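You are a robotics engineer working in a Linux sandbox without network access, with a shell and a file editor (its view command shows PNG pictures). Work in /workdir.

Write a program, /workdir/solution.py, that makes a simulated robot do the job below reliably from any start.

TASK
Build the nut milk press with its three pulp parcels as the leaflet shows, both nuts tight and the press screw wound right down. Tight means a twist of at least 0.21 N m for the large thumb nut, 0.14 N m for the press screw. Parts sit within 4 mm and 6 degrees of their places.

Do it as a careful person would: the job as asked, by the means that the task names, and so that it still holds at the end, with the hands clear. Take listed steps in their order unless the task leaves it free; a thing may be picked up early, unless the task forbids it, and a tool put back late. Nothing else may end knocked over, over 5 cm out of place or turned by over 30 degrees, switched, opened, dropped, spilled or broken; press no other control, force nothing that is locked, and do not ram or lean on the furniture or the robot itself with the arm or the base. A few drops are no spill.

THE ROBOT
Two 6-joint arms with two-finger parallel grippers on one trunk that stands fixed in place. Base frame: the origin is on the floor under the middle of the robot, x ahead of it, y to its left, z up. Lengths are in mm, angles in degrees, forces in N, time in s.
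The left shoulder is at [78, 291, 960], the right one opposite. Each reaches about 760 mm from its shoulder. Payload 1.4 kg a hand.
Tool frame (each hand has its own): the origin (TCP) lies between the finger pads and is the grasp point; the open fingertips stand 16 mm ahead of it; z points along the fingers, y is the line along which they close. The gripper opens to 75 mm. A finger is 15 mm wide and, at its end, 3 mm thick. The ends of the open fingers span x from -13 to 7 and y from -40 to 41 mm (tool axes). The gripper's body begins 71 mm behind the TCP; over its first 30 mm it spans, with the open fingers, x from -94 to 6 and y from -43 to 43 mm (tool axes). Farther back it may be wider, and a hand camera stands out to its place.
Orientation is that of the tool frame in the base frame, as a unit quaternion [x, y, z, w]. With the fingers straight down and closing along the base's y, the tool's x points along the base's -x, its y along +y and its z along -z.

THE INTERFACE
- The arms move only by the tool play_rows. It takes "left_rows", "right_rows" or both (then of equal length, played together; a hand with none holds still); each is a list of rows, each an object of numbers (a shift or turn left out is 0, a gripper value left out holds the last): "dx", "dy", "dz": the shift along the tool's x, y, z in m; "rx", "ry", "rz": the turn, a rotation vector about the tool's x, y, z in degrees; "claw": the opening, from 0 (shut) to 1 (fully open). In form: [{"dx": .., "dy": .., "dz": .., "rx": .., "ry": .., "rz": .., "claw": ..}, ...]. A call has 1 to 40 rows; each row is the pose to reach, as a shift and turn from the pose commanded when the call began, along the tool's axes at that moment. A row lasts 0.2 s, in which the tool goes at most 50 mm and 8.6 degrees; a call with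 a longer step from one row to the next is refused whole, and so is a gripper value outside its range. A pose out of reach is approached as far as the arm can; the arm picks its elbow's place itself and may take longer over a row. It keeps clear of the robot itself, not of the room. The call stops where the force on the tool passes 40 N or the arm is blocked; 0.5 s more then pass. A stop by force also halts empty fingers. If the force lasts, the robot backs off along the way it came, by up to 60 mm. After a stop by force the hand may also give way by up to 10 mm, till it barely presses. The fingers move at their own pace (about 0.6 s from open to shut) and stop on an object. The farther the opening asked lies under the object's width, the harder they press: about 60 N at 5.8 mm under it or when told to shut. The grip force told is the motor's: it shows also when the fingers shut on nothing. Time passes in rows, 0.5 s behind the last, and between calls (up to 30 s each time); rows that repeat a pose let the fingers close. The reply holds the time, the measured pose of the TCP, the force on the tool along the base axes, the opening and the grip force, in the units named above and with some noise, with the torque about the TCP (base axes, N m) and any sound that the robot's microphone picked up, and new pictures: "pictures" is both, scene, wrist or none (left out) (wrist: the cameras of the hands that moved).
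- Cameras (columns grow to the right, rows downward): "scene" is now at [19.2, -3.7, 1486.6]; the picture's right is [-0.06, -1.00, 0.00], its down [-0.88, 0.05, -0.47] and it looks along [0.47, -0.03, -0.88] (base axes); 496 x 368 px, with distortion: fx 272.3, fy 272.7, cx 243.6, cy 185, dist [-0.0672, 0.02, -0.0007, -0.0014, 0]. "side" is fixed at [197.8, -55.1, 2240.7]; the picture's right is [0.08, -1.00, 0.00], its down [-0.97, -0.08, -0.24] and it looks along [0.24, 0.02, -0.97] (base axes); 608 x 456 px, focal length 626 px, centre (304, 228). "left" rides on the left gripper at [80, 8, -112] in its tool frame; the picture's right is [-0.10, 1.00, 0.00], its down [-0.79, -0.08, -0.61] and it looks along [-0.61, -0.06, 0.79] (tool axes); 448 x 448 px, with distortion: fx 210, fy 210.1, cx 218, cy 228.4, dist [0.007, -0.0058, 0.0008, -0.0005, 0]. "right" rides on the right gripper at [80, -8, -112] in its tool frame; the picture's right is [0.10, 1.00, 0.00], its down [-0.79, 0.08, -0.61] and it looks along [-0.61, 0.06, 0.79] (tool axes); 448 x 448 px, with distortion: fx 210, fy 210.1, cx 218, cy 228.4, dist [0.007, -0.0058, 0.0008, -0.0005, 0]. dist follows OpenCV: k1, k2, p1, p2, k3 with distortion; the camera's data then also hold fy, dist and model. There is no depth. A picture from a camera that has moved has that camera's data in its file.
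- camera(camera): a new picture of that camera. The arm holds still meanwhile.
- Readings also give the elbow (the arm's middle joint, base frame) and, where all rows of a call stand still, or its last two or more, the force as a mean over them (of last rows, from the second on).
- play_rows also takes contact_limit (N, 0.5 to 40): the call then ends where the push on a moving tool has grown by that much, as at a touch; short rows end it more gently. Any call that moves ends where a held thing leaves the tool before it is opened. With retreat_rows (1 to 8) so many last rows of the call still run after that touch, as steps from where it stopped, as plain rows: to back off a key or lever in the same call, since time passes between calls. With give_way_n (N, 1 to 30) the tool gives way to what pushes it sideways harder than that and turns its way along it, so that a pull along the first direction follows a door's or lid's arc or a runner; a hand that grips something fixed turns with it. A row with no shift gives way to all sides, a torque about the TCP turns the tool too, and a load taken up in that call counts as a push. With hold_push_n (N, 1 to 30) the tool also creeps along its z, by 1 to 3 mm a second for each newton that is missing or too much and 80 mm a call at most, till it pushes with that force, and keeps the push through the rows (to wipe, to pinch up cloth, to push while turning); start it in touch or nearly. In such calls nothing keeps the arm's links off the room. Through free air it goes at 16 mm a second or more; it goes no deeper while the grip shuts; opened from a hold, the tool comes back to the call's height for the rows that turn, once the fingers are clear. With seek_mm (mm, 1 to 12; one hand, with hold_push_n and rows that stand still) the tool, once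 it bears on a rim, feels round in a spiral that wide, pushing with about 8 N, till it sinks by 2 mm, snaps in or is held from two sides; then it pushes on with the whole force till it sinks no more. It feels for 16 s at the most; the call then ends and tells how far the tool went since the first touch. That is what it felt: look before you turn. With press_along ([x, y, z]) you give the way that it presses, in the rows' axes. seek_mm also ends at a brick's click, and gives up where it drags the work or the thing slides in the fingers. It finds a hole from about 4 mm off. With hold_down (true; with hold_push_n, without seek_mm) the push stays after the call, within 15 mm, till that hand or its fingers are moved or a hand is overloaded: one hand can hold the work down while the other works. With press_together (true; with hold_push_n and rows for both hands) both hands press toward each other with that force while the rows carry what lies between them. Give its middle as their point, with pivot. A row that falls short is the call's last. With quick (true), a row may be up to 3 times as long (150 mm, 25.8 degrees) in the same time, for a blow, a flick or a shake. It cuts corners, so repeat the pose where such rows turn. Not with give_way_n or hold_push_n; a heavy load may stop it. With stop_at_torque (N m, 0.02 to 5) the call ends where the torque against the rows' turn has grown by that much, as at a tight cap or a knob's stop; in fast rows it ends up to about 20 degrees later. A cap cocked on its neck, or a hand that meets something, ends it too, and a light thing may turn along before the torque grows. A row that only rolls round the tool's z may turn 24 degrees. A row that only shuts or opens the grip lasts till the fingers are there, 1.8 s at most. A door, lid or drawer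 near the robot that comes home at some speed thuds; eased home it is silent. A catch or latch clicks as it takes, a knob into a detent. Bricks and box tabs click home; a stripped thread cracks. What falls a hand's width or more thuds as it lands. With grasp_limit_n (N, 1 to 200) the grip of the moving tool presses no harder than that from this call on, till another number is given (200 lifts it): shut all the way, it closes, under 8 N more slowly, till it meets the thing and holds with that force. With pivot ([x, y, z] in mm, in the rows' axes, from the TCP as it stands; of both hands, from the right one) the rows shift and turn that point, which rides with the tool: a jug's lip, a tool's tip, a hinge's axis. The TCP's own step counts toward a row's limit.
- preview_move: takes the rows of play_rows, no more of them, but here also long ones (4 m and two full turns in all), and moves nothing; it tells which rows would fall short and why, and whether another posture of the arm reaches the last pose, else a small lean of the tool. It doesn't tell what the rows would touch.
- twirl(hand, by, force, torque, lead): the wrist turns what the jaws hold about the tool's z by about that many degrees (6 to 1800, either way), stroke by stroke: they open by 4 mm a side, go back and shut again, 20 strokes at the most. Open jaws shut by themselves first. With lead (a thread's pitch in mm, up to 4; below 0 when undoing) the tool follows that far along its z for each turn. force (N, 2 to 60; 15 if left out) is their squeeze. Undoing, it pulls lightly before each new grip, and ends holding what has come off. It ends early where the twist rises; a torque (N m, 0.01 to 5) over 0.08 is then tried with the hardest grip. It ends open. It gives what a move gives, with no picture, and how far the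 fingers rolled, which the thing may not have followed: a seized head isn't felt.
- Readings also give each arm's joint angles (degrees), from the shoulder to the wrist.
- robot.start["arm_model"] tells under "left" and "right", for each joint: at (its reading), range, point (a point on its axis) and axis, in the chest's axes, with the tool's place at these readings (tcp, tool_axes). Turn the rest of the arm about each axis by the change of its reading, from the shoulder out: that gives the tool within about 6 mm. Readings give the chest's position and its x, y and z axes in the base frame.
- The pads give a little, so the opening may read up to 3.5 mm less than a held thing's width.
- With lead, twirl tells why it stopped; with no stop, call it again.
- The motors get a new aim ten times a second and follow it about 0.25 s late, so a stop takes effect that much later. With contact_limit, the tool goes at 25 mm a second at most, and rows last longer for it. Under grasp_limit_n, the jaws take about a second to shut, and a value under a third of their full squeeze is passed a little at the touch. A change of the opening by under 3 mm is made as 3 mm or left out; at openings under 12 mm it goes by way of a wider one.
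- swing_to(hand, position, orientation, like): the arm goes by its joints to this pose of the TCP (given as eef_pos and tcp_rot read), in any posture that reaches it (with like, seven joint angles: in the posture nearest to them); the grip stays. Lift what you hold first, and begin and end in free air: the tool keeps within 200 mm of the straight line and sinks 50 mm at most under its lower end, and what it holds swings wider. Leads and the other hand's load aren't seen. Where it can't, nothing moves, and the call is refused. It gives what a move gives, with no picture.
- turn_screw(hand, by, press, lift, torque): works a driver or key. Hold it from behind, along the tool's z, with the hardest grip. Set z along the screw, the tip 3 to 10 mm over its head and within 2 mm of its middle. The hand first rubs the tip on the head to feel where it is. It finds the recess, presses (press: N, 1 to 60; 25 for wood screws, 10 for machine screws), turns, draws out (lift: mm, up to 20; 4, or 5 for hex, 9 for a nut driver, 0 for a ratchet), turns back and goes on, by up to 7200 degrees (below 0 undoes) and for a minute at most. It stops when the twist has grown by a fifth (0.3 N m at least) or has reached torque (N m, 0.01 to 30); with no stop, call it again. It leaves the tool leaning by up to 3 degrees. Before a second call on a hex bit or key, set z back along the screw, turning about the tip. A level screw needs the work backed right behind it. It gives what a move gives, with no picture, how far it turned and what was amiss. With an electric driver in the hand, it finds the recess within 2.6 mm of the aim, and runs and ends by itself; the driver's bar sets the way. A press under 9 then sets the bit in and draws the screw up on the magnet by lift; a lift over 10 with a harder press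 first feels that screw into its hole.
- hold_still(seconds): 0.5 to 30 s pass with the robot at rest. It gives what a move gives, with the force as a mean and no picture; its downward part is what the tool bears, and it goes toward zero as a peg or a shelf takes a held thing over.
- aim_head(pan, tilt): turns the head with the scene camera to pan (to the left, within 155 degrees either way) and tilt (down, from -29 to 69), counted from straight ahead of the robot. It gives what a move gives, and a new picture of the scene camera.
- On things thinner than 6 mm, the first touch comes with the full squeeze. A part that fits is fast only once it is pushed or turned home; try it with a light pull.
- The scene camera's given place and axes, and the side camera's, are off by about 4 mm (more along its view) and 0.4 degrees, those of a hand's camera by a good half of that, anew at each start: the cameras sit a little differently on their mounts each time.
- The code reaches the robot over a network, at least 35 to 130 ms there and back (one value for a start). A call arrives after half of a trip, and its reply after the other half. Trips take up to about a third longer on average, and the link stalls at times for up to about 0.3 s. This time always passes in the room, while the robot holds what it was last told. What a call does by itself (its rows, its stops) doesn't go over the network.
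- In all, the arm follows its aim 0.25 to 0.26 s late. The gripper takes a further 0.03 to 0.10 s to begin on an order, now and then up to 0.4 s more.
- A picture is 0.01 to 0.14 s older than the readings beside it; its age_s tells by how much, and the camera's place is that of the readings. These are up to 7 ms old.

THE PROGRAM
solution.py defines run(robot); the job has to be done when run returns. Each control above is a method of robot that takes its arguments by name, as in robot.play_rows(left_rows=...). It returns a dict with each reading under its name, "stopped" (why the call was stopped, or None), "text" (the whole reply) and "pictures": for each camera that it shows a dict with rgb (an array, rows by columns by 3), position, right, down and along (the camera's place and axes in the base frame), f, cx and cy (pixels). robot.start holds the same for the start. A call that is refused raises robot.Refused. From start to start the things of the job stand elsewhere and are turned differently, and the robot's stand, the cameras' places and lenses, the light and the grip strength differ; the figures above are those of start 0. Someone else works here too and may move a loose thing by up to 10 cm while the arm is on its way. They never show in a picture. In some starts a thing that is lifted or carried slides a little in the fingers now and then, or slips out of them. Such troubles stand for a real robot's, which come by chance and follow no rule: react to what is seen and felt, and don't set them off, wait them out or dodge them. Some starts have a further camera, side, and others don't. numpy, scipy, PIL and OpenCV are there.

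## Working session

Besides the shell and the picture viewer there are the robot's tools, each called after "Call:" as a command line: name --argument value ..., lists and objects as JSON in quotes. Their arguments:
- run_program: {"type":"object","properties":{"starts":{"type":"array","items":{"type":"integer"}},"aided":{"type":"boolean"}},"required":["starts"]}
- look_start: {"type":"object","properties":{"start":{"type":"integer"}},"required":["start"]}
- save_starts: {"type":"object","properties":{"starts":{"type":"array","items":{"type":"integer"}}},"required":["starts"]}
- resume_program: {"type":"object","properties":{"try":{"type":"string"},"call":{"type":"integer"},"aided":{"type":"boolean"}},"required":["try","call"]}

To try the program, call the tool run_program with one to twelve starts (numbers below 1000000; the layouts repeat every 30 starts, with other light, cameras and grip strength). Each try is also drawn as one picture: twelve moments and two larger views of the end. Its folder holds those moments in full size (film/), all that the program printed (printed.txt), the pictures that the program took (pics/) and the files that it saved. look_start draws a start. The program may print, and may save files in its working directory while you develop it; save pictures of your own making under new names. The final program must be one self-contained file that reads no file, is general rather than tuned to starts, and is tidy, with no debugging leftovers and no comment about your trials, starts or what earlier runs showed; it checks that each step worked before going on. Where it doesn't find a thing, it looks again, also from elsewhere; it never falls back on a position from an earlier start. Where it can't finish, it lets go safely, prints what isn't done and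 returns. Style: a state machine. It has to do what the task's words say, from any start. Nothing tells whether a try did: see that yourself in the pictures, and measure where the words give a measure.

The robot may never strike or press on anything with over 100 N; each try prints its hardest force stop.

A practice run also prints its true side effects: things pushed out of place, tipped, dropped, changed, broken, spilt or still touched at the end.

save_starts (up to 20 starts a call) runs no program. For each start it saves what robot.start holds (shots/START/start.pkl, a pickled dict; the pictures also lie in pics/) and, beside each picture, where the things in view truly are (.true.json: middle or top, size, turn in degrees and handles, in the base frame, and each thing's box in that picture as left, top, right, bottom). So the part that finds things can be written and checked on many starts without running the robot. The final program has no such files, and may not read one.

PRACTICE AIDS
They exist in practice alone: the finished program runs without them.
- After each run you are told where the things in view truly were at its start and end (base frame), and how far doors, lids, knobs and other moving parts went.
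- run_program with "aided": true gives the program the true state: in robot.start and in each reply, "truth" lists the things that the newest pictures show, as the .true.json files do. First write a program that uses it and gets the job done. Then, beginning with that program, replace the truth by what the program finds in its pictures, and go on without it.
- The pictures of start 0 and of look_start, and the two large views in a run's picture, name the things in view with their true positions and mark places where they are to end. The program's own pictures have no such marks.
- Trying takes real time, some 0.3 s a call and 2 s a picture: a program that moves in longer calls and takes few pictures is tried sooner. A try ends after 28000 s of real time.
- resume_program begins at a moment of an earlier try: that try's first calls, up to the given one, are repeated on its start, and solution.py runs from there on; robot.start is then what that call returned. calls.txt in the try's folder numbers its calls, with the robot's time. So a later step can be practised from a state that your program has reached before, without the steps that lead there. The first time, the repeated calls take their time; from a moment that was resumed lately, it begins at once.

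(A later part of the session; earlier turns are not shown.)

```bash
cd /workdir; cat src/f_arm.py src/g_plan.py
```

```text
# ------------------------------------------------------------------ moving an arm

class Trouble(Exception):
    """A step didn't work; it may be tried again."""


class Arm:
    """Drives one arm by its joints, making up for their friction and for the errors of their readings."""
    # Errors: the arm's foot, the joints' zeros, their give under load, the tool, and what is left at the present pose.
    PRIOR = np.array([9, 9, 3, 0.5, 0.6, 0.7, 1, 1, 1, 2.8, 2.8, 2.8, 0.01, 0.1, 0.12, 0.3, 0.3, 0.3,
                      1.2, 1.2, 2, 0.4, 0.4, 0.4, 0.8, 0.8, 0.8, 0.25, 0.25, 0.25])
    PULSE_GAIN = np.array([1.0, 1.2, 1.3, 0.7, 0.7, 0.6])

    def __init__(self, robot, world, name):
        self.robot, self.world, self.name = robot, world, name
        self.side = 1 if name == 'left' else -1
        self.root = np.array([60.0, 300.0 * self.side, 960.0])
        self.mount, self.calibrated = camera_mount(self.side), False
        self.errors, self.slots = np.zeros(len(self.PRIOR)), world.allot(self.PRIOR)
        self.errors[15:17] = 0.67
        self.both = [self]
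        self.friction, self.sag = FRICTION.copy(), SAG.copy()
        self.threshold = np.tile(1.5 * FRICTION, (2, 1))
        self.held, self.grasp, self.q = None, None, np.zeros(6)
        self.read(robot.start)
        self.aim, self.last_seen_from = self.q.copy(), self.q.copy()

    def station(self, reach, heading, height, tilt=0.0, roll=0.0):
        """A tool pose given from the arm's foot; heading and roll count outward."""
        heading *= self.side
        return tool(np.r_[self.root[:2] + reach * rot('z', heading)[:2, 0], height], heading, tilt, roll * self.side)

    def read(self, reply):
        r = reply[self.name + '_joint angles']
        q = np.array([-self.side * r[0], r[1], r[3], r[4], self.side * (r[5] - 90), -self.side * r[6]])
        J = np.radians(jacobian(self.root, q)[:3] * 1000)
        miss = reply[self.name + '_eef_pos'] - forward(self.root, q)[:3, 3]
        q += J.T @ np.linalg.solve(J @ J.T + 4 * np.eye(3), miss)
        self.q = np.clip(self.q, q - PLAY, q + PLAY)
        self.opening, self.squeeze = reply[self.name + '_opening'], reply[self.name + '_gripper_force']
        self.reply = reply

    # -- the true pose

    def true_pose(self, q, errors=None):
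        e = self.errors if errors is None else errors
        T, points, axes = chain(self.root, q)
        centres = np.array([(points[1] + points[2]) / 2, (points[2] + points[3]) / 2, points[4], apply(T, np.array([-44, 0, -90.0]))])
        weights = np.array([0.0137, 0.0098, 0.0069, 0.0069]) * (np.arange(6)[:, None] < (2, 3, 5, 6))
        levers = weights @ centres - weights.sum(1)[:, None] * points
        load = levers[:, 0] * axes[:, 1] - levers[:, 1] * axes[:, 0]
        bent = forward(np.zeros(3), q + e[6:12] + e[12:18] * load)
        return shifted(twist(e[:6]) @ bent @ twist(e[18:24] + e[24:]), self.root)

    def camera_derivatives(self, q):
        back = inv(self.true_pose(q) @ self.mount)
        return np.array([untwist(back @ self.true_pose(q, self.errors + 0.01 * unit) @ self.mount) * 100
                         for unit in np.eye(len(self.errors))]).T

    def age_errors(self, q):
        """What the error model left over at the last picture holds the less, the farther the arm has gone since."""
        keep = 0.9 * np.exp(-np.linalg.norm(q - self.last_seen_from) / 40)
        self.last_seen_from = q
        local, cov = slice(self.slots.stop - 6, self.slots.stop), self.world.cov
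        self.errors[-6:] *= keep
        cov[local] *= keep
        cov[:, local] *= keep
        cov[local, local] += np.diag(self.PRIOR[-6:] ** 2 * (1 - keep ** 2))

    def doubt(self):
        """Allows for a tool that is farther off than the error model can explain."""
        local = slice(self.slots.stop - 6, self.slots.stop)
        self.world.cov[local, local] += np.diag(self.PRIOR[-6:] ** 2 * 12)

    @property
    def pose(self):
        return self.true_pose(self.q)

    def solve(self, T, margin=0.0, rounds=2):
        """The readings at which the tool truly is at T; None if it can't get there."""
        q = inverse(self.root, T)
        for share in (0.02, 0.05):
            if q is None:
                q = inverse(self.root, shifted(T, share * (self.root - T[:3, 3])))
        if not within_limits(q, -8):
            return None
        for _ in range(rounds):
            q = inverse(self.root, T @ inv(self.true_pose(q)) @ forward(self.root, q))
            if q is None:
                return None
        return q if within_limits(q, margin) else None

    def reachable(self, T):
        """The pose T, drawn in a little if it lies just beyond the arm's reach."""
        inward = -rot('z', bearing(T[:3, 3] - self.root))[:, 0]
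        return next((U for U in (shifted(T, inward * far) for far in range(0, 21, 4)) if self.solve(U) is not None), T)

    # -- rows

    def rows(self, aims, claw=None):
        back = inv(forward(self.root, self.aim))
        rows = []
        for aim in aims:
            step = untwist(back @ forward(self.root, aim)) * (0.001, 0.001, 0.001, 1, 1, 1)
            rows.append(dict(zip(('dx', 'dy', 'dz', 'rx', 'ry', 'rz'), step.tolist())))
            if claw is not None:
                rows[-1]['claw'] = float(np.clip(claw / 75, 0, 1))
        return rows

    def send(self, aims, claw=None, **options):
        """Gives the motors these aims, one for each row."""
        steps, last = [], self.aim
        for aim in np.clip(aims, JOINT_LOW - (1.5, 1.5, 8, 1.5, 1.5, 1.5), JOINT_HIGH + 1.1):
            distance, angle = gap(forward(self.root, last), forward(self.root, aim))
            n = int(max(distance / 46, angle / 8)) + 1
            steps += [last + (aim - last) * (i + 1) / n for i in range(n)]
            last = aim
        for i in range(0, len(steps), 40):
            part = steps[i:i + 40]
            self.read(self.robot.play_rows(**{self.name + '_rows': self.rows(part, claw)}, **options))
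            self.aim = part[-1]
            if self.reply['stopped'] or any('out of reach' in key for key in self.reply):
                self.aim = self.q.copy()
                raise Trouble(f'the {self.name} arm was stopped: {self.reply["stopped"]}')

    def jump(self, q):
        """Goes to q in free air by an absolute command, after which the motors' aim is known."""
        T = forward(self.root, q)
        self.read(self.robot.swing_to(hand=self.name, position=T[:3, 3].tolist(), orientation=quaternion(T[:3, :3]).tolist()))
        self.aim = q.copy()

    def push(self, force, q=None):
        """How much further the aims must lie for the tool to exert this force (N, room axes)."""
        return jacobian(self.root, self.q if q is None else q)[:3].T @ force / STIFFNESS

    def balance(self, q):
        """The aims that hold the arm and its load at q without leaning on the friction."""
        return q + self.sag + (self.push((0, 0, PARTS[self.held.kind].weight), q) if self.held else 0)

    def lead(self, goals):
        """Aims that make the joints pass through the goals in spite of their friction, and each joint's last way."""
        at, aim, way, aims = self.q, self.aim, np.zeros(6), []
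        for goal in goals:
            moves = np.abs(goal - at) > STILL + PLAY
            way = np.where(moves, np.sign(goal - at), way)
            aim = np.where(moves, self.balance(goal) + way * self.friction, aim)
            at = np.where(moves, goal, at)
            aims.append(aim)
        return aims, way

    def follow(self, goals, claw=None, free=False, **options):
        """Passes through the goals. Where it ends in free air, what it misses by refines friction and sag."""
        aims, way = self.lead(goals)
        travelled = np.abs(goals[-1] - goals[max(0, len(goals) - 6)]) > 1
        self.send(aims + aims[-1:], claw, **options)
        if free:
            miss = np.clip(goals[-1] - self.q, -0.8, 0.8) * travelled
            self.sag += 0.12 * miss
            self.friction = np.clip(self.friction + 0.12 * miss * way, 0.5 * FRICTION, 1.7 * FRICTION)

    def relax(self, claw=None, rows=1, **options):
        """Puts every aim in the middle of its joint's friction, so that nothing creeps or presses."""
        self.send([self.balance(self.q)] * rows, claw, **options)

    def grip(self, opening, **options):
        """Moves the fingers alone and waits for them."""
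        self.send([self.aim], opening, **options)
        for _ in range(4):
            before = self.opening
            self.send([self.aim])
            if abs(self.opening - before) < 0.5:
                break

    def pulse(self, change):
        """Moves joints by less than they slip when pulled steadily."""
        before, middle, way = self.q, self.balance(self.q), (change > 0).astype(int)
        moves = np.abs(change) > STILL
        size = moves * np.sign(change) * (self.threshold[way, range(6)] + np.abs(change) / self.PULSE_GAIN)
        self.send([middle + size, middle + moves * change])
        missing = np.clip((change - (self.q - before)) * np.sign(change), -0.5, 0.3) / self.PULSE_GAIN
        self.threshold[way, range(6)] += 0.6 * moves * missing
        self.threshold = np.clip(self.threshold, FRICTION, 2.5 * FRICTION)

    def trim(self, T, tolerance):
        """Works the tool into the pose T by pulses."""
        goal, misses = self.solve(T), []
        for _ in range(4):
            misses.append(gap(self.pose, T)[0])
            if goal is None or gap(self.pose, T)[0] < tolerance:
                break
            self.pulse(goal - self.q)
        trace('     trim', np.array(misses), gap(self.pose, T)[0])

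    def pace(self, corners, speed=1.0):
        """Rows along straight stretches of joint space, easing out at the end."""
        dense = [corners[0]]
        for a, b in zip(corners, corners[1:]):
            n = int(np.abs(b - a).max() / 4) + 1
            dense += [a + (b - a) * (i + 1) / n for i in range(n)]
        poses = [forward(self.root, q) for q in dense]
        times = np.cumsum([0] + [max(np.max(np.divide(gap(A, B), (40, 7))), 1e-6) / speed for A, B in zip(poses, poses[1:])])
        n = int(times[-1]) + 2
        share = np.r_[0.4, np.ones(n - 2), 0.5, 0.15]
        moments = np.cumsum(share) / share.sum() * times[-1]
        return list(np.array([np.interp(moments, times, column) for column in np.array(dense).T]).T)

    def line(self, T, speed=0.4):
        """Rows along the straight line from the tool's pose to T."""
        start = self.pose
        n = int(np.max(np.divide(gap(start, T), (10, 3)))) + 1
        corners = [self.solve(between(start, T, (i + 1) / n)) for i in range(n)]
        if any(q is None for q in corners):
            raise Trouble(f'the {self.name} arm does not reach along a line')
        return self.pace([self.q] + corners, speed)

    # -- looking

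    def view(self):
        """A new picture of the hand's camera."""
        view = View(self.robot.camera(camera=self.name)['pictures'][self.name])
        view.q, view.opening = self.q, self.opening
        return view

    def take_in(self, view):
        pieces = [piece - (0, 0, 1) for piece in finger_pieces(view.opening)] + [box_corners(box) + (0, 0, 4) for box in PALM]
        view.blank([apply(inv(self.mount), piece) for piece in pieces], 2)
        self.world.observe(view, self, view.q)
        return view

    def look(self):
        return self.take_in(self.view())

    def find_mount(self, views):
        """Finds the camera's place on the hand from the open fingers, which are the same in all these views."""
        view = views[0]
        shared = view.smooth
        view.smooth = np.median([each.smooth for each in views], axis=0).astype(np.float32)
        prior, shift = np.diag([2.0, 2.0, 4, 0.15, 0.15, 0.15]) ** 2, np.zeros(6)
        for spread in (None, 2, 1.5, 1.2, 1, 0.8, 0.8):
            view.T = camera_mount(self.side) @ twist(shift)
            edges = Edges(view, finger_outline(view.opening), np.eye(4), masked=False)
            uv, moves, _ = edges.linearise(inv(view.T))
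            if spread is None:
                shift = best_shift(view, uv, edges.normals, moves, prior)
            else:
                offsets, trust = edges.match(uv, spread)
                shift = np.linalg.solve(np.linalg.inv(prior) + moves.T @ (moves * trust[:, None]),
                                        moves.T @ (trust * (offsets + moves @ shift)))
        self.mount, self.calibrated, view.smooth = camera_mount(self.side) @ twist(shift), True, shared


# ------------------------------------------------------------------ keeping clear, and choosing grasps

class Hold:
    """A way to pinch a part: at (x, y), the jaws moving across the given directions, the tips down to low."""

    def __init__(self, x, y, directions, width, low, high, cost=0.0, final=True):
        self.x, self.y, self.directions, self.width, self.low, self.high = x, y, directions, width, low, high
        self.cost, self.final = cost, final        # final: good enough for setting it on the press


class Part:
    def __init__(self, weight, squeeze, holds):
        self.weight, self.squeeze, self.holds = weight, squeeze, holds


def along(places, width, low, high):
    return [Hold(x, 0, [0], width, low, high, abs(x) / 2, abs(x) <= 40) for x in sorted({*places, *np.negative(places)})]


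def around(width, low, high):
    return [Hold(0, 0, [0], width, low, high)]


PARTS = {
    'cup': Part(0.4, 20, around(55, 20, 36)),
    'sieve': Part(0.4, 20, around(57, 13, 24)),
    'pan': Part(1.5, 200, [Hold(0, -67, [90, 270], 20, 1, 11)]
                + [Hold(x, y, [90, 270], 2, 4, 17, 30, False) for x in (-69, 69) for y in (-30, 0, 30)]
                + [Hold(x, y, [0, 180], 2, 4, 17, 30, False) for x in (-40, 40) for y in (-47, 47)]),
    'short rack': Part(0.4, 200, along([0, 15, 22, 30, 50], 56, 2, 10)),
    'parcel': Part(0.6, 5, along([0, 10, 18, 25], 52, 2.5, 16)),
    'rack': Part(0.5, 200, along([0, 10, 20, 35, 60, 85], 56, 0.5, 8)),
    'board': Part(1.0, 200, along([0, 10, 20, 35, 60, 85], 56, 1, 11) + [Hold(0, 0, range(45, 136, 15), 45, 10.5, 16, 45, False)]),
    'block': Part(0.2, 30, around(36, 7, 16)),
    'bar': Part(1.5, 200, along([0, 20, 40, 70], 34, 2, 14)),
    'collar': Part(0.2, 30, around(22, 1, 8)),
    'nut': Part(0.5, 30, around(30, 5.5, 15)),
    'screw': Part(0.5, 30, around(43, 39, 53)),
}
TILTS = (0, 8, -8, 15, -15, 22, -22, 30, -30, 38, 45, 50, 55)


class Grasp:
    """The tool's pose in a part's frame, leaning about the line along which the jaws close."""

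    def __init__(self, hold, direction, tilt):
        self.hold, self.tilt = hold, tilt
        self.opening = min(72, hold.width + 22)
        self.cost = hold.cost + abs(tilt) / 3 + (tilt / 10) ** 2
        R = tool((0, 0, 0), direction, tilt)[:3, :3]
        pad = R @ (-1.5, 0, 16 - (hold.high - hold.low) / 2)
        lowest = min((R @ (x, 0, 16))[2] for x in FINGER[0, 1:3])
        self.T = pose(R, (hold.x - pad[0], hold.y - pad[1], hold.low - lowest))


GRASPS = {kind: sorted((Grasp(hold, direction, tilt) for hold in part.holds for direction in hold.directions for tilt in TILTS),
                       key=lambda grasp: grasp.cost) for kind, part in PARTS.items()}


def turns(kind, T):
    """The poses that look the same as T."""
    return [T @ flat(0, 0, 0, yaw) for yaw in np.arange(0, 360, SHAPES[kind].period or 15)]


def grid_in(box, step):
    axes = [np.linspace(low, high, int((high - low) / step) + 2) for low, high in box]
    points = np.array(np.meshgrid(*axes)).reshape(3, -1).T
    return points[((points == box[:, 0]) | (points == box[:, 1])).any(1)]


def finger_points():
    points = []
    for z in np.r_[16:-20:-3, -20:-68:-6]:
        x0, x1, thick = (np.interp(-z, -FINGER[:, 0], column) for column in FINGER[:, 1:].T)
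        points += [(x, y, z) for x in np.linspace(x0, x1, int((x1 - x0) / 7) + 2) for y in np.linspace(0, thick, int(thick / 12) + 2)]
    return np.array(points)


# Room to keep beside and under the fingers, the hand and the axis of the arm.
TIGHT = (2, -1), (4, 3), (36, 34)
EASY = (2, -1), (12, 8), (36, 34)
NARROW = (4, 6), (4, 5), (36, 34)
ROOMY = (12, 14), (14, 14), (46, 46)


class Obstacles:
    """Height maps of the scene, widened by several margins."""
    CELL, CORNER, CELLS = 2.0, np.array([-300.0, -1000.0]), (700, 1050)
    FINGER = finger_points()
    CAMERA = grid_in(np.array([[-12, 12], [-12, 12], [-22, 2]], float), 11)
    PALM = np.vstack([grid_in(PALM[0], 10), grid_in(np.array([[-10, 70], [-8, 8], [-130, -118]], float), 10)])

    def __init__(self, world, without=(), extra=()):
        self.wall = world.wall
        self.prisms = [(box_corners([(-300, 135), (-450, 450), (0,)])[:, :2], 895.0),
                       (box_corners([(-300, 1100), (self.wall, 1100), (0,)])[:, :2], 2000.0)]
        self.prisms += [(outline, TABLE + 330) for outline in world.leaflet]
        for shape, T in [(thing.shape, thing.T) for thing in world.known if not thing.arm and thing not in without] + list(extra):
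            self.prisms += [(corners[:, :2], corners[:, 2].max()) for corners in shape.pieces(T)]
        self.prisms.sort(key=lambda prism: prism[1])
        self.maps = {}

    def heights(self, points, margin):
        if margin not in self.maps:
            heights = self.maps[margin] = np.full(self.CELLS, TABLE, np.float32)
            for outline, top in self.prisms:
                hull = cv2.convexHull(np.round((outline - self.CORNER)[:, ::-1] / self.CELL * 16).astype(np.int32))
                cv2.fillConvexPoly(heights, hull, float(top), shift=4)
                cv2.polylines(heights, [hull], True, float(top), max(1, int(2 * margin / self.CELL)), shift=4)
        i = np.clip(np.round((points[:, :2] - self.CORNER) / self.CELL), 0, np.subtract(self.CELLS, 1)).astype(int)
        return self.maps[margin][i[:, 0], i[:, 1]]

    def above(self, points, margin, clearance):
        return (points[:, 2] >= self.heights(points, margin) + clearance).all()

    def allow(self, arm, q, opening, margins=TIGHT, load=None, T=None):
        """Whether fingers, hand, forearm and load are clear at q."""
        T = arm.true_pose(q) if T is None else T
        half = self.FINGER + (0, opening / 2, 0)
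        if not self.above(apply(T, np.vstack([half, half * (1, -1, 1)])), *margins[0]):
            return False
        if not self.above(apply(T, np.vstack([self.PALM, apply(arm.mount, self.CAMERA)])), *margins[1]):
            return False
        if load and not self.above(apply(T @ load.T, load.shape.surface), *margins[0]):
            return False
        _, points, axes = chain(arm.root, q)
        balls = [points[2] + (points[3] - points[2]) * share for share in np.linspace(0, 1, 8)]
        balls += [points[4], points[4] - 58 * axes[4], apply(T, np.array([-44, 0, -128.0]))]
        return points[3:, 1].max() < self.wall - 95 and self.above(np.array(balls), *margins[2])


def strain(q):
    """A cost that grows near the joints' limits."""
    return np.sum(np.maximum(0, (5, 5, 20, 8, 12, 16) - room_of(q)) ** 2) / 20 + abs(q[5]) / 30 + abs(q[4]) / 10


def best_pose(arm, obstacles, grasp, places, rise, snug=False):
    """The cost and the best of these poses of a part at which the arm can hold it so and lift it straight up."""
    found = []
    for T in places:
        q = inverse(arm.root, T @ grasp.T)
        if within_limits(q, -3):
            found.append((strain(q), T))
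    opening, best = grasp.hold.width + 10 if snug else grasp.opening, None
    for _, T in sorted(found, key=lambda each: each[0]):
        q, high = (arm.solve(raised(T @ grasp.T, height), 1.5, rounds=1) for height in (0, rise))
        if q is not None and high is not None:
            cost = max(strain(q), strain(high) / 2)
            if obstacles.allow(arm, q, opening, EASY, T=T @ grasp.T):
                return cost, T
            if not best and obstacles.allow(arm, q, opening, T=T @ grasp.T):
                best = cost + 25, T
    return best


def route(arm, obstacles, goal, opening):
    """Corners in joint space that lead to the goal: up from both ends, swung and drawn in as far as needed, and across."""
    tucked = inverse(arm.root, tool(arm.root + (290, 0, 85), 0, 12))

    def passable(a, b):
        n = int(np.max(np.abs(b - a) / (2, 2, 3, 5, 6, 8))) + 1
        return all(obstacles.allow(arm, a + (b - a) * i / n, opening, margins, arm.held) for i in range(n + 1))

    def exits(q):
        climb, found = [q], []
        while len(climb) < 13 and (top := arm.solve(raised(arm.true_pose(q), 20 * len(climb)), rounds=1)) is not None:
            climb.append(top)
        for n in sorted({*range(0, len(climb), 2), len(climb) - 1}):
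            for swing in swings:
                path = climb[:n + 1] + [climb[n] + (swing, 0, 0, 0, 0, 0)]
                inner = last = climb[n]
                for share in (0, 0.3, 0.6, 1):
                    last, inner = inner, path[-1] + share * (tucked - path[-1]) * (0, 1, 1, 1, 1, 0)
                    if not passable(last, inner):
                        break
                    found.append((20 * n + 300 * share + 10 * abs(swing), path + [inner]))
        return found

    for margins, swings in ((ROOMY, [0]), (ROOMY, [-12, 0, 12]), (NARROW, [-12, 0, 12])):
        if passable(arm.q, goal):
            return [arm.q, goal]
        outs, backs = exits(arm.q), exits(goal)
        for _, out, back in sorted(((a + b, out, back) for a, out in outs for b, back in backs), key=lambda pair: pair[0]):
            if passable(out[-1], back[-1]):
                return out + back[::-1]
    raise Trouble(f'no way for the {arm.name} arm')


def options(arm, obstacles, grasps, places, rise, snug=False, most=None):
    """The cheapest of these grasps with which the arm holds a part at one of the places, as {grasp: (cost, place)}."""
    found = {}
    if min(np.linalg.norm(T[:2, 3] - arm.root[:2]) for T in places) < 790:
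        for grasp in grasps:
            best = best_pose(arm, obstacles, grasp, places, rise, snug)
            if best:
                found[grasp] = (grasp.cost + best[0], best[1])
                if len(found) == most:
                    break
    return dict(sorted(found.items(), key=lambda item: item[1][0]))


def covered(outlines):
    """The cells of the chart that lie within these convex outlines."""
    mask = np.zeros(Chart.CELLS, np.uint8)
    for outline in outlines:
        cv2.fillConvexPoly(mask, np.int32((outline - Chart.CORNER)[:, ::-1] / Chart.CELL * 16), 1, shift=4)
    return mask > 0


def distances(free):
    return cv2.distanceTransform(np.uint8(free), cv2.DIST_L2, 5) * Chart.CELL


class Floor:
    """How far each spot of the table is from the nearest thing, kept outline or edge."""

    def __init__(self, world, without=(), kept=()):
        outlines = [thing.shape.footprint(thing.T) for thing in world.things if not thing.arm and thing not in without]
        self.room = distances(np.pad(world.table & ~covered(outlines + list(kept)), 1))[1:-1, 1:-1]

    def spots(self, kind):
        """Free places for a part, and the least and the mean room round each."""
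        shape = SHAPES[kind]
        xy = np.mgrid[200:760:14, -420:860:14].reshape(2, -1).T
        xy = xy[self.room[Chart.cell(xy)] > shape.size[:2].min() / 2 + 14]
        places = np.array([flat(x, y, TABLE, yaw) for x, y in xy for yaw in range(0, int(shape.period) or 1, 15)]).reshape(-1, 4, 4)
        outline = shape.outline
        points = np.einsum('nij,kj->nki', places[:, :2, :2], np.c_[outline.real, outline.imag]) + places[:, None, :2, 3]
        room = self.room[Chart.cell(points.reshape(-1, 2))].reshape(len(places), len(outline))
        free = room.min(1) > 17
        return places[free], room[free].min(1), room[free].mean(1)
```

```bash
cd /workdir; cat src/c_shapes.py src/e_world.py
```

```text
# ------------------------------------------------------------------ shapes of the parts and of the hand

class Shape:
    """Boxes and upright tubes, with points along their edges. The origin is under the middle."""
    SPACING = 3.0

    def __init__(self, period=180.0, skin=0.25):
        self.period = period                      # the turn after which it looks the same; 0 if round
        self.skin = skin                          # how far its solids may stand out of its true surface
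        self.boxes, self.tubes = [], []
        self.points, self.tangents = np.zeros((0, 3)), np.zeros((0, 3))
        self.walls = np.zeros(0)                  # for points at a wall's foot, the height of that wall
        self.curves = np.zeros((0, 4, 3))         # points in rounded parts: middle, axis, two radii that span the arc

    def add(self, points, tangents, wall):
        self.points, self.tangents = np.vstack([self.points, points]), np.vstack([self.tangents, tangents])
        self.walls = np.r_[self.walls, np.full(len(points), wall)]
        return self

    def line(self, a, b, wall=0, spacing=SPACING):
        a, b = np.array(a, float), np.array(b, float)
        length = np.linalg.norm(b - a)
        n = max(2, int(length / spacing))
        return self.add(a + np.outer((np.arange(n) + 0.5) / n, b - a), np.tile((b - a) / length, (n, 1)), wall)

    def path(self, corners, z, wall=0):
        for a, b in zip(corners, corners[1:]):
            self.line((*a, z), (*b, z), wall)
        return self

    def loop(self, xy, z, wall=0):
        ahead = np.roll(xy, -1, axis=0) - np.roll(xy, 1, axis=0)
        return self.add(np.c_[xy, np.full(len(xy), z)], np.pad(ahead / np.linalg.norm(ahead, axis=1)[:, None], ((0, 0), (0, 1))), wall)

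    def circle(self, x, y, z, radius, wall=0):
        a = np.linspace(0, 2 * np.pi, max(16, int(2 * np.pi * radius / self.SPACING)), endpoint=False)
        return self.loop((x, y) + radius * np.c_[np.cos(a), np.sin(a)], z, wall)

    def solid(self, *bounds):
        self.boxes.append(np.array(bounds, float).reshape(3, 2))
        return self

    def box(self, y, length, width, low, high, foot=True):
        corners = [(i * length / 2, y + j * width / 2) for i, j in ((-1, -1), (1, -1), (1, 1), (-1, 1))]
        for z in (high, low)[:1 + foot]:
            self.path(corners + corners[:1], z, high - z)
        if high - low > 30:
            for corner in corners:
                self.line((*corner, low), (*corner, high))
        return self.solid(-length / 2, length / 2, y - width / 2, y + width / 2, low, high)

    def rounded(self, a, b, first, second):
        """Part of a cylinder round the line from a to b, between two radii at right angles."""
        line = Shape().line(a, b)
        self.curves = np.vstack([self.curves, [(p, t, first, second) for p, t in zip(line.points, line.tangents)]])
        return self

    def cushion(self, length, width, height, radius):
        """A box with rounded edges."""
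        half, middle = np.diag([length, width, height]) / 2 - radius * np.eye(3), np.array([0, 0, height / 2])
        for axis, first, second in ((0, 1, 2), (1, 2, 0), (2, 0, 1)):
            for i, j in ((-1, -1), (-1, 1), (1, -1), (1, 1)):
                corner = middle + i * half[first] + j * half[second]
                self.rounded(corner - half[axis], corner + half[axis], i * radius * np.eye(3)[first], j * radius * np.eye(3)[second])
        return self.solid(-length / 2, length / 2, -width / 2, width / 2, 0, height)

    def tube(self, x, y, inner, outer, low, high, foot=True, top=True):
        for radius, z, drawn in ((outer, high, top), (inner, high, top and inner), (outer, low, foot)):
            if drawn:
                self.circle(x, y, z, radius, high - z)
        for i, j in ((-1, -1), (-1, 1), (1, -1), (1, 1)) if high - low > 5 else ():
            self.rounded((x, y, low), (x, y, high), (i * outer, 0, 0), (0, j * outer, 0))
        self.tubes.append((x, y, inner, outer, low, high))
        return self

    def edges(self, eye):
        """Edge points, their directions and walls, with the outlines of the rounded parts as seen from eye."""
        middle, axis, first, second = self.curves.transpose(1, 0, 2)
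        square = (first ** 2).sum(1)
        a, b = (((eye - middle) * radius).sum(1) / square for radius in (first, second))
        outlines, directions = [], []
        for side in (-1, 1):
            angle = np.arctan2(b, a) + side * np.arccos(np.minimum(1 / np.hypot(a, b), 1))
            on_arc = angle % (2 * np.pi) < np.pi / 2
            outlines.append((middle + np.cos(angle)[:, None] * first + np.sin(angle)[:, None] * second)[on_arc])
            directions.append(axis[on_arc])
        points = np.vstack([self.points] + outlines)
        return points, np.vstack([self.tangents] + directions), np.pad(self.walls, (0, len(points) - len(self.walls)))

    def hides(self, eye, points):
        skin, rays = self.skin, points - eye
        rays[np.abs(rays) < 1e-9] = 1e-9
        hidden = np.zeros(len(points), bool)
        for box in self.boxes:
            a, b = (box[:, 0] + skin - eye) / rays, (box[:, 1] - skin - eye) / rays
            hidden |= np.maximum(np.minimum(a, b).max(1), 0) < np.minimum(np.maximum(a, b).min(1), 1)
        for x, y, inner, outer, low, high in self.tubes:
            a, b = (low + skin - eye[2]) / rays[:, 2], (high - skin - eye[2]) / rays[:, 2]
            first, last = np.maximum(np.minimum(a, b), 0), np.minimum(np.maximum(a, b), 1)
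            off, run = eye[:2] - (x, y), rays[:, :2]
            nearest = np.clip(-(run @ off) / (run ** 2).sum(1), first, last)
            r = [np.linalg.norm(off + t[:, None] * run, axis=1) for t in (nearest, first, last)]
            hidden |= (first < last) & (r[0] < outer - skin) & (np.maximum(r[1], r[2]) > inner + skin * (inner > 0))
        return hidden

    def pieces(self, T):
        """The corners of its boxes and tubes, when it stands at T."""
        rim = np.array([(np.cos(a), np.sin(a), 0) for a in np.arange(16) * np.pi / 8])
        tubes = [np.vstack([rim * outer + (x, y, z) for z in (low, high)]) for x, y, _, outer, low, high in self.tubes]
        return [apply(T, corners) for corners in [box_corners(box) for box in self.boxes] + tubes]

    def footprint(self, T):
        return cv2.convexHull(np.float32(np.vstack(self.pieces(T))[:, :2]))[:, 0]

    @cached_property
    def outline(self):
        """Points round its footprint, as complex numbers."""
        corners = self.footprint(np.eye(4)) @ (1, 1j)
        return np.concatenate([np.linspace(a, b, int(abs(b - a) / 20) + 1, endpoint=False) for a, b in zip(corners, np.roll(corners, 1))])

    @cached_property
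    def corners(self):
        return np.vstack(self.pieces(np.eye(4)))

    @cached_property
    def surface(self):
        """Points spread over its edges."""
        return np.vstack([self.points[::2], self.curves[:, 0] + self.curves[:, 2] + self.curves[:, 3]])

    @cached_property
    def size(self):
        return np.ptp(self.corners, axis=0)


POST_X, POST_Y, RING_Y = 97.0, 28.0, -61.8
SHOULDER_Z, STUD_Z = 178.0, 212.0


def make_shapes():
    base = Shape(360).box(0, 240, 195, 0, 13.6).box(POST_Y, 158, 112, 13.6, 67.5)
    base.tube(0, RING_Y, 28.2, 31.2, 13.6, 19.4, foot=False).circle(0, RING_Y, 13.6, 28.2, wall=6)
    rack, short = Shape().box(0, 226, 56, 0, 8), Shape().box(0, 128, 56, 0, 10)
    board = Shape().box(0, 226, 56, 0, 11.5).tube(0, 0, 20.5, 23.3, 11.5, 16, foot=False)
    bar = Shape().box(0, 232, 34, 0, 14).circle(0, 0, 14, 10.6).circle(0, 0, 14, 6.4)
    for x in (-POST_X, POST_X):
        base.tube(x, POST_Y, 0, 7.3, 13.6, SHOULDER_Z, foot=False).tube(x, POST_Y, 0, 3.7, SHOULDER_Z, STUD_Z - 0.5, foot=False)
        rack.circle(x, 0, 8, 8.4)
        board.circle(x, 0, 11.5, 8.4)
        bar.circle(x, 0, 14, 4.6)
    for y in (-17.1, -5.7, 5.7, 17.1):
        rack.line((-78, y, 8), (78, y, 8), spacing=9)
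        short.line((-64, y, 10), (64, y, 10), spacing=9)
    pan = Shape(360).solid(-70, 70, -48, 48, 0, 2).solid(-70, 70, 46, 48, 0, 17).solid(-10, 10, -84, -48, 0, 2)
    for side in (-1, 1):
        for inset in (0, 2):
            x, y = side * (70 - inset), 48 - inset
            pan.path([(side * 10, -y), (x, -y), (x, y), (0, y)], 17)
            pan.line((side * (10 - inset), -48, 10.5), (side * (10 - inset), -84, 10.5))
        pan.path([(0, -84), (side * 10, -84), (side * 10, -48), (side * 70, -48), (side * 70, 48), (0, 48)], 0, 9)
        pan.solid(*sorted((side * 68, side * 70)), -48, 48, 0, 17).solid(*sorted((side * 10, side * 70)), -48, -46, 0, 17)
        pan.solid(*sorted((side * 8, side * 10)), -84, -48, 0, 10.5)
    screw = Shape(60, skin=2.7).tube(0, 0, 0, 4.8, 0, 40, top=False)
    screw.tubes.append((0, 0, 0, 24, 37.5, 55))
    for z in (53, 40):
        screw.loop([(22.7 + 1.3 * np.cos(6 * a)) * np.array([np.cos(a), np.sin(a)]) for a in np.arange(48) * np.pi / 24], z, 53 - z)
    return {
        'base': base, 'pan': pan, 'rack': rack, 'short rack': short, 'board': board, 'bar': bar, 'screw': screw,
        'parcel': Shape(skin=2).cushion(99.4, 51.4, 16, 4.2),
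        'block': Shape(0).tube(0, 0, 0, 18, 0, 16),
        'cup': Shape(0).tube(0, 0, 25.3, 27.6, 0, 36, foot=False).circle(0, 0, 2, 22.9),
        'sieve': Shape(0).tube(0, 0, 25.4, 28.6, 12, 24).tube(0, 0, 22, 24.6, 0, 12, foot=False, top=False).circle(0, 0, 1.5, 16.3),
        'collar': Shape(0).tube(0, 0, 4.2, 11, 0, 8, foot=False),
        'nut': Shape(0).tube(0, 0, 4.2, 14.5, 5.8, 15).tube(0, 0, 0, 7, 0, 5.8, foot=False, top=False),
        'holder': Shape(0).tube(0, 0, 6.5, 19, 0, 24),
    }


SHAPES = make_shapes()

# Cross-sections of a finger, from its tip back: z, least x, greatest x, thickness.
FINGER = np.array([[16, -5.8, 5.7, 2.8], [-3, -21.5, 5, 6.6], [-11, -26, 5.3, 8.2], [-25, -35.1, 6, 12.8],
                   [-41, -60, 7, 20], [-52, -94, 7, 27], [-68, -94, 7, 28]])
# Least and greatest x, y and z of the rails and of the motor behind them.
PALM = np.array([[[-94, 8], [-47, 47], [-102, -67]], [[-75, -14], [-31, 31], [-200, -102]]], float)


def finger_pieces(opening):
    """The corners of the convex pieces that make up both fingers."""
    return [np.array([(x, side * (opening / 2 + y), z) for z, x0, x1, thick in FINGER[i:i + 2] for x in (x0, x1) for y in (0, thick)])
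            for side in (-1, 1) for i in range(len(FINGER) - 1)]


def finger_outline(opening):
    """The edges that the hand's own camera sees of the open fingers."""
    shape, seen = Shape(), FINGER - (2, 0, 0, 0)
    for side in (-1, 1):
        inner = [(x0, side * opening / 2, z) for z, x0, _, _ in seen[:4]]
        outer = [(x1, side * (opening / 2 + thick), z) for z, _, x1, thick in seen[:5]]
        corners = inner[::-1] + [(seen[0, 2], side * opening / 2, seen[0, 0])] + outer
        for a, b in zip(corners, corners[1:]):
            shape.line(a, b)
    return shape


def box_corners(box):
    return np.array([(x, y, z) for x in box[0] for y in box[1] for z in box[2]])


def camera_mount(side):
    return pose(rot('z', 90 + 5.62 * side) @ rot('x', -37.67), (79.6, 8.0 * side, -112.0))


# ------------------------------------------------------------------ what is known of the scene

LYING = np.array([1.0, 1.0, 0.02, 0.01, 0.01, 1.0])        # how a thing on the table may be off, per mm or degree


class Thing:
    """A part. T is its pose in the room, or in the tool's frame while an arm holds it."""

    def __init__(self, kind, T, slots):
        self.kind, self.shape, self.T, self.slots = kind, SHAPES[kind], T, slots
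        self.arm = None
        self.lost = False              # it is not where it was last seen
        self.fitted = False            # it has its place on the press
        self.quality = None            # how well its edges matched in the newest picture; None if not in view

    @property
    def place(self):
        return self.arm.pose @ self.T if self.arm else self.T


class World:
    """One Kalman filter over the poses of all things and the errors of the arms, fed with edges in pictures."""
    POINTS_PER_THING = 40

    def __init__(self):
        self.things, self.table = [], None
        self.near_edge, self.wall, self.leaflet = None, 720.0, []
        self.cov = np.zeros((0, 0))

    def allot(self, sigmas):
        n = len(self.cov)
        self.cov = np.pad(self.cov, (0, len(sigmas)))
        slots = slice(n, n + len(sigmas))
        self.forget(slots, sigmas)
        return slots

    def forget(self, slots, sigmas):
        self.cov[slots] = self.cov[:, slots] = 0
        self.cov[slots, slots] = np.diag(np.square(sigmas))

    def add(self, kind, T, doubt):
        thing = Thing(kind, T, self.allot(np.ones(6)))
        self.things.append(thing)
        self.put(thing, T, LYING * doubt)
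        return thing

    def put(self, thing, T, sigmas, arm=None):
        thing.T, thing.arm, thing.lost = T, arm, False
        self.forget(thing.slots, np.multiply(sigmas, [1, 1, 1, 1, 1, 1 if thing.shape.period else 1e-3]))

    def doubt(self, things, sigmas, frame=None):
        """Allows for a shift and turn that these things have made together, in this frame or in that of the first."""
        spread = np.zeros((len(self.cov), 6))
        for thing in things:
            link = inv(thing.T) @ (things[0].T if frame is None else frame)
            for k in range(6):
                spread[thing.slots, k] = untwist(link @ twist(np.eye(6)[k] * 0.01) @ inv(link)) * 100 * sigmas[k]
        self.cov += spread @ spread.T

    def of_kind(self, kind):
        return [thing for thing in self.things if thing.kind == kind]

    @property
    def known(self):
        return [thing for thing in self.things if not thing.lost]

    def missing(self, kind):
        return LOOKS[kind].count - sum(thing.kind == kind for thing in self.known)

    @property
    def base(self):
        return self.of_kind('base')[0]

    @property
    def press(self):
        return [self.base] + [thing for thing in self.things if thing.fitted]

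    def search(self, view, head=False):
        """Looks in a picture for the things that are lost or not yet found."""
        if not any(map(self.missing, LOOKS)):
            return
        chart = Chart(view, self.table)
        if not chart.usable:
            return
        if self.table is None:
            self.table, self.leaflet = chart.table()
            top = Chart.GRID[self.table.ravel()]
            self.near_edge, self.wall = top[:, 0].min(), top[:, 1].max() + 4
        for oblong in (True, False):
            blockers, found = [(thing.shape, thing.place) for thing in self.known], []
            taken = [piece for shape, T in blockers for piece in shape.pieces(T)]
            for kind, look in LOOKS.items():
                for score, T in chart.candidates(kind, self.table, taken) if self.missing(kind) and bool(look.width) == oblong else ():
                    yaws = {'base': (0, 90, 180, 270), 'pan': (0, 180), 'screw': (0, 15, 30, 45)}.get(kind, (0,)) if score > 0.35 else ()
                    sigmas = LYING * [5, 5, 0.5, 1, 1, 3] * (1.8 if kind == 'base' else 1)
                    found += [(score * quality ** 2, kind, U) for quality, _, U in
                              (settle(view, SHAPES[kind], T @ flat(0, 0, 0, yaw), sigmas, blockers) for yaw in yaws)]
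            for merit, kind, T in sorted(found, key=lambda each: -each[0]):
                if merit > (0.3 if kind == 'collar' else 0.25) and self.missing(kind) and self.vacant(kind, T):
                    self.found(kind, T, 9 if head else 5)

    def refit(self, view, thing):
        """Fits a thing afresh that may have shifted or tipped, starting from several leans."""
        sigmas, top = (3, 3, 3, 4, 4, 3), flat(0, 0, thing.shape.size[2])
        blockers = [(other.shape, other.place) for other in self.known if other is not thing]
        lean = min(7, 400 / thing.shape.size[0])
        fits = [settle(view, thing.shape, thing.T @ top @ twist(np.array([0, 0, 0, a, b, 0.0])) @ inv(top), sigmas, blockers)
                for a, b in ((0, 0), (7, 0), (-7, 0), (0, lean), (0, -lean))]
        self.put(thing, max(fits, key=lambda fit: fit[1])[2], np.full(6, 1.5))

    def found(self, kind, T, slack):
        """Enters a find. One that is within slack of where a lost thing was only confirms that."""
        lost = [thing for thing in self.of_kind(kind) if thing.lost]
        thing = min(lost, key=lambda thing: gap(thing.T, T)[0]) if lost else self.add(kind, T, 1)
        turn = wrap(yaw_of(T) - yaw_of(thing.T), thing.shape.period) if thing.shape.period else 0
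        if not lost or gap(thing.T, T)[0] > slack or abs(turn) > slack * 0.7:
            self.move(thing, flat(*T[:2, 3], TABLE, yaw_of(thing.T) + turn), slack * 0.45)
        thing.lost = thing.fitted = False

    def move(self, thing, T, doubt):
        """Sets a thing anew on the table; the base takes the fitted parts along."""
        group, motion = self.press if thing.kind == 'base' else [thing], T @ inv(thing.T)
        for each in group:
            self.put(each, motion @ each.T, LYING * 0.4)
        self.doubt(group, LYING * [doubt, doubt, 1, 1, 1, doubt / 2 * bool(thing.shape.period)])

    def vacant(self, kind, T):
        outline = SHAPES[kind].footprint(T)
        return all(cv2.intersectConvexConvex(outline, thing.shape.footprint(thing.T))[0] < 0.15 * cv2.contourArea(outline)
                   for thing in self.known if not (thing.arm or thing.fitted) and {kind, thing.kind} != {'screw', 'holder'})

    def correct(self, change, arm):
        for thing in self.things:
            thing.T = thing.T @ twist(change[thing.slots])
        for each in arm.both:
            each.errors += change[each.slots]

    def edges(self, view, arm, things):
        places = {thing: view.T @ inv(arm.mount) @ thing.T if thing.arm is arm else thing.place for thing in self.known}
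        blockers = [(thing.shape, T) for thing, T in places.items()]
        found = {}
        for thing in things:
            edges = Edges(view, thing.shape, places[thing], blockers)
            if len(edges) >= np.clip(thing.shape.size[0] / 6 * min(1, edges.scale), 8, 30) and thing.shape.size[0] * edges.scale > 9:
                found[thing] = edges
        return found

    def observe(self, view, arm, q):
        """Fits all things in a picture that the arm's camera took at the joint angles q."""
        for thing in self.things:
            thing.quality = None
            if not thing.arm:
                self.cov[thing.slots, thing.slots] += np.diag(np.square(LYING * [0.1, 0.1, 1, 1, 1, 0.04]))
        arm.age_errors(q)
        camera = np.zeros((6, len(self.cov)))
        camera[:, arm.slots] = arm.camera_derivatives(q)
        things = [thing for thing in self.known if thing.arm in (None, arm)]
        total = np.zeros(len(self.cov))

        def step(change):
            self.correct(change, arm)
            total[:] += change
            view.T = arm.true_pose(q) @ arm.mount

        def rows(thing, edges):
            uv, by_camera, by_thing = edges.linearise(inv(arm.mount if thing.arm else view.T) @ thing.T)
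            moves = (by_camera * (not thing.arm)) @ camera
            moves[:, thing.slots] = by_thing
            return uv, moves

        step(total * 0)
        seen = self.edges(view, arm, things)
        standing = [(edges, thing.T) for thing, edges in seen.items() if not thing.arm]
        if standing:
            spread = camera @ self.cov @ camera.T
            turn = locate(view, standing, spread + np.diag([1, 1, 1, 0.02, 0.02, 0.02]))
            if turn @ np.linalg.solve(spread, turn) > 25:
                arm.doubt()
            step(self.cov @ camera.T @ np.linalg.solve(camera @ self.cov @ camera.T, turn))
        for spread in (2.2, None, 2, 1.4, 1.1, 0.9, 0.8, 0.8):
            if spread in (2.2, None, 1.4):
                seen = self.edges(view, arm, things)
            if spread is None:
                for thing, edges in seen.items():
                    uv, moves = rows(thing, edges)
                    own, shift = self.cov[thing.slots, thing.slots], np.zeros(len(total))
                    if thing.arm or not thing.fitted:
                        shift[thing.slots] = best_shift(view, uv, edges.normals, moves[:, thing.slots], own * 0.6)
                        step(shift)
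                continue
            info, pull = np.zeros_like(self.cov), np.zeros(len(total))
            for thing, edges in seen.items():
                uv, moves = rows(thing, edges)
                offsets, trust = edges.match(uv, spread)
                thing.quality = trust.mean()
                noise = (0.55 / edges.scale) ** 2 + (0.3 * edges.scale) ** 2 + (0.4 * spread) ** 2
                share = min(1, self.POINTS_PER_THING * np.sqrt(thing.shape.size[0] / 100) / len(edges))
                weights = trust * share * np.clip((thing.quality - 0.45) / 0.17, 0, 1) / noise
                used = np.r_[arm.slots, thing.slots]
                info[np.ix_(used, used)] += moves[:, used].T @ (moves[:, used] * weights[:, None])
                pull += moves.T @ (weights * offsets)
            after = np.linalg.solve(np.eye(len(total)) + self.cov @ info, self.cov)
            step(after @ (pull + info @ total) - total)
        self.cov = (after + after.T) / 2
```

```bash
cd /workdir; cat dev/load.py; cat dev/tr.sh; cat dev/harness.py; ls runs/020_start90
```

```text
import sys,glob,json,pickle,time;sys.path.insert(0,'/workdir/dev')
for f in sorted(glob.glob('/workdir/src/*.py'))+['/workdir/dev/harness.py']: exec(compile(open(f).read(),f,'exec'))
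from plot import *
np.set_printoptions(precision=2,suppress=True,linewidth=200)
KIND={'press base':'base','catch cup':'cup','brass sieve':'sieve','drip pan':'pan','short drain rack':'short rack','pulp parcel':'parcel','long press rack':'rack','pressing board':'board','red thrust block':'block','green cross bar':'bar','steel collar':'collar','large thumb nut':'nut'}
def truth(s):
    th={}
    for f in glob.glob(f'/workdir/shots/{s%30}/pics/*.true.json'):
        for t in json.load(open(f))['things']: th[(t['name'],tuple(t['centre']))]=t
    return [(KIND[t['name']],flat(*t['centre'][:2],TABLE,t['yaw'])@flat(0,18*(t['name']=='drip pan'))) for t in th.values()]
def bright(rgb,z=2,gain=.7): return cv2.resize((255*(rgb/255.)**gain).astype(np.uint8),None,fx=z,fy=z,interpolation=cv2.INTER_CUBIC)
def overlay(view,items,z=2,gain=.7):
    im=bright(view.rgb,z,gain)
    e=cv2.resize(view.free,None,fx=z,fy=z,interpolation=0);im[(cv2.dilate(e,np.ones((2,2)))>e)]=(0,0,255)
    for sh,T in items:
        ed=Edges(view,sh,T,items)
        for p in view.pixels(apply(T,ed.points)): cv2.circle(im,tuple(np.round(((p+.5)*z-.5)*16).astype(int)),int(6*z),(0,255,255),-1,cv2.LINE_AA,4)
    return im
class Run:
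    def __init__(s,name):
        s.dir=glob.glob(f'/workdir/runs/{name}*')[0]; d=pickle.load(open(s.dir+'/log.pkl','rb')); s.log=d['log']; s.points=d['points']; s.sent=d.get('sent'); s.looked={l[0]:l for l in d['looked']}; s.calls={e[3]:e for e in s.log[1:]}
    def job(s,i):
        class R: Refused=KeyError
        return undump(s.points[i][2],R)
    def view(s,call):
        (c,p),=s.calls[call][2]['pictures'].items(); v=View(dict(p,rgb=cv2.imdecode(p['rgb'],1)))
        if call in s.looked:
            _,v.name,v.q,v.opening,v.T,v.mount,v.things=s.looked[call]
            v.blank([apply(inv(v.mount),p) for p in finger_pieces(v.opening)+[box_corners(b)+(0,0,6) for b in PALM]],2)
        return v
    def pics(s): return [c for c,e in s.calls.items() if e[2].get('pictures')]
    def show(s,call,z=1.4,over=True,crop=None):
        v=s.view(call); im=overlay(v,[(SHAPES[t[0]],t[1]) for t in v.things],z) if over and call in s.looked else bright(v.rgb,z)
        if crop: im=np.ascontiguousarray(im[int(crop[1]*z):int(crop[3]*z),int(crop[0]*z):int(crop[2]*z)])
        cv2.putText(im,str(call),(4,16),0,.6,(255,255,0),2); return im
    def rows(s,a,b,arm='left'):
        for c in range(a,b+1):
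            if c in s.calls and arm+'_eef_pos' in s.calls[c][2]:
                name,kw,rep,_=s.calls[c]; print(c,name,len(kw.get(arm+'_rows',[])),rep[arm+'_eef_pos'],[j for i,j in enumerate(rep[arm+'_joint angles']) if i!=2],rep[arm+'_force'],rep[arm+'_wrist_torque'],rep[arm+'_opening'],rep[arm+'_gripper_force'],rep['stopped'] or '')
def replay(r,upto=30):
    """The survey of a logged run, done anew."""
    class R: start=r.log[0][2]; Refused=KeyError
    J=Job(R); views={'left':[],'right':[]}
    for name,kw,rep,c in r.log[1:upto+1]:
        if name=='aim_head': J.world.search(r.view(c),head=True)
        elif name=='camera':
            arm=getattr(J,kw['camera']); v=r.view(c); v.free[2:-2,2:-2]=1; v.q,v.opening=arm.q,arm.opening; views[arm.name].append(v)
        else:
            for arm in J.arms: arm.read(rep)
    for arm in (J.right,J.left):
        arm.find_mount(views[arm.name])
        for v in views[arm.name]: J.world.search(arm.take_in(v))
    return J
def ortho(view,T,z,xr,yr,k=4):
    xs,ys=np.arange(xr[0],xr[1],1/k),np.arange(yr[1],yr[0],-1/k); X,Y=np.meshgrid(xs,ys)
    uv=view.pixels(apply(T,np.c_[X.ravel(),Y.ravel(),np.full(X.size,z)])).reshape(*X.shape,2).astype(np.float32)
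    im=cv2.remap(bright(view.rgb,1),uv[...,0],uv[...,1],cv2.INTER_CUBIC)
    for x in np.arange(np.ceil(xr[0]/10)*10,xr[1],10):
        for y in np.arange(np.ceil(yr[0]/10)*10,yr[1],10): cv2.circle(im,(int((x-xr[0])*k),int((yr[1]-y)*k)),2 if x==0 or y==0 else 1,(0,255,255),-1)
    return im
# tr.sh RUN FROM TO : the trace between two points
awk -v a="[$2]" -v b="[$3]" '$1==a{p=1} $1==b{p=0} p' /workdir/runs/$1*/trace.txt | grep -v -E "${4:-^zzz}" | cut -c1-${5:-170}


# ---- development harness
import sys, pickle, time, traceback, io, zlib, base64
np.set_printoptions(precision=1, suppress=True, linewidth=220)
class Logged:
    def __init__(s, robot, calls=0):
        s._r = robot; s.log = [('start', {}, robot.start)]; s.start = robot.start; s.Refused = robot.Refused; s.calls = calls; s.clock = 0
    def __getattr__(s, name):
        f = getattr(s._r, name)
        def call(**kw):
            s.calls += 1
            rep = f(**kw); s.clock = rep.get('clock', s.clock)
            odd = {k: v for k, v in rep.items() if k not in s.start and k not in ('text', 'pictures', 'stopped') and 'mean' not in k and 'allow a' not in k and k != 'taken'}
            if odd and OUT is not sys.stdout: print('     ~', s.calls, str(odd)[:260], file=OUT)
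            s.log.append((name, kw, dict(rep, pictures={c: dict(p, rgb=cv2.imencode('.png', p['rgb'])[1]) for c, p in (rep.get('pictures') or {}).items()}), s.calls)); return rep
        return call
class Saver(pickle.Pickler):
    def persistent_id(s, o):
        if isinstance(o, Logged) or (isinstance(o, type) and o.__name__ == "R"): return ('robot',)
        if isinstance(o, Shape): return ('shape', [k for k, v in SHAPES.items() if v is o][0])
        if isinstance(o, Grasp): return [('grasp', k, g.hold.x, g.hold.y, g.T.round(1).tolist()) for k, v in GRASPS.items() for g in v if g is o][0]
        if isinstance(o, type) and globals().get(o.__name__) is o: return ('class', o.__name__)
class Loader(pickle.Unpickler):
    def persistent_load(s, p):
        if p[0] == 'robot': return s.robot
        if p[0] == 'shape': return SHAPES[p[1]]
        if p[0] == 'class': return globals()[p[1]]
        return min(GRASPS[p[1]], key=lambda g: np.abs((g.T - p[4]) * [30, 30, 30, 1]).sum())
def dump(job):
    f = io.BytesIO(); replies = [a.reply for a in job.arms]
    for a in job.arms: a.reply = {k: v for k, v in a.reply.items() if k != 'pictures'}
    Saver(f).dump(job); return zlib.compress(f.getvalue())
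def undump(data, robot):
    l = Loader(io.BytesIO(zlib.decompress(data))); l.robot = robot; return l.load()
POINTS, LOOKED, ROBOT, OUT = [], [], None, sys.stdout
def note(*words):
    print(f'<{ROBOT.calls}>' if ROBOT else '', *words, flush=True)
    if OUT is not sys.stdout: print(*words, file=OUT)
def trace(*words):
    if callable(words[0]):
        job = words[0].__self__
        if ROBOT: POINTS.append((job.robot.calls, words[0].__name__, dump(job)))
        words = (f'[{len(POINTS) - 1}] {words[0].__name__} step {job.done}' + (f' call {job.robot.calls} t {job.robot.clock:.0f} real {time.time() - T0:.0f}' if ROBOT else ''),)
    print(*[f'{w:.2f}' if isinstance(w, (float, np.floating)) else w for w in words], flush=True, file=OUT)
T0 = time.time()
_take_in = Arm.take_in
def take_in(arm, view):
    _take_in(arm, view)
    if ROBOT: LOOKED.append((view.call, arm.name, view.q, view.opening, view.T, arm.mount, [(t.kind, t.place, t.quality, bool(t.arm), t.fitted) for t in arm.world.known]))
    return view
Arm.take_in = take_in
_view, _send, SENT = Arm.view, Arm.send, {}
def view_(arm):
    view = _view(arm); view.call = ROBOT.calls; return view
def send_(arm, aims, *a, **k):
    try: _send(arm, aims, *a, **k)
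    finally: SENT[ROBOT.calls] = (arm.name, np.array(aims), arm.q, arm.pose, arm.held and arm.held.place, sys._getframe(1).f_code.co_name + '<' + sys._getframe(2).f_code.co_name)
Arm.view, Arm.send = view_, send_
RESUME = None
def main(job, state): job.run(state)
def run(robot):
    global ROBOT, T0, OUT
    OUT = open('trace.txt', 'w')
    T0 = time.time(); R = ROBOT = Logged(robot, RESUME[0] if RESUME else 0)
    try:
        if RESUME:
            job = undump(base64.b64decode(RESUME[2]), R); state = getattr(job, RESUME[1])
            for step, new in zip(job.steps, leaflet()): step.__dict__.update({k: v for k, v in new.__dict__.items() if k != 'thing'})
        else: job = Job(R); state = job.wake
        main(job, state)
    except Exception: traceback.print_exc(limit=-2)
    print('END', job.done); OUT.close()
    pickle.dump(dict(log=R.log, points=POINTS, looked=LOOKED, sent=SENT), open('log.pkl', 'wb'))
calls.txt
film
film.png
log.pkl
pics
printed.txt
solution.py
trace.txt
```

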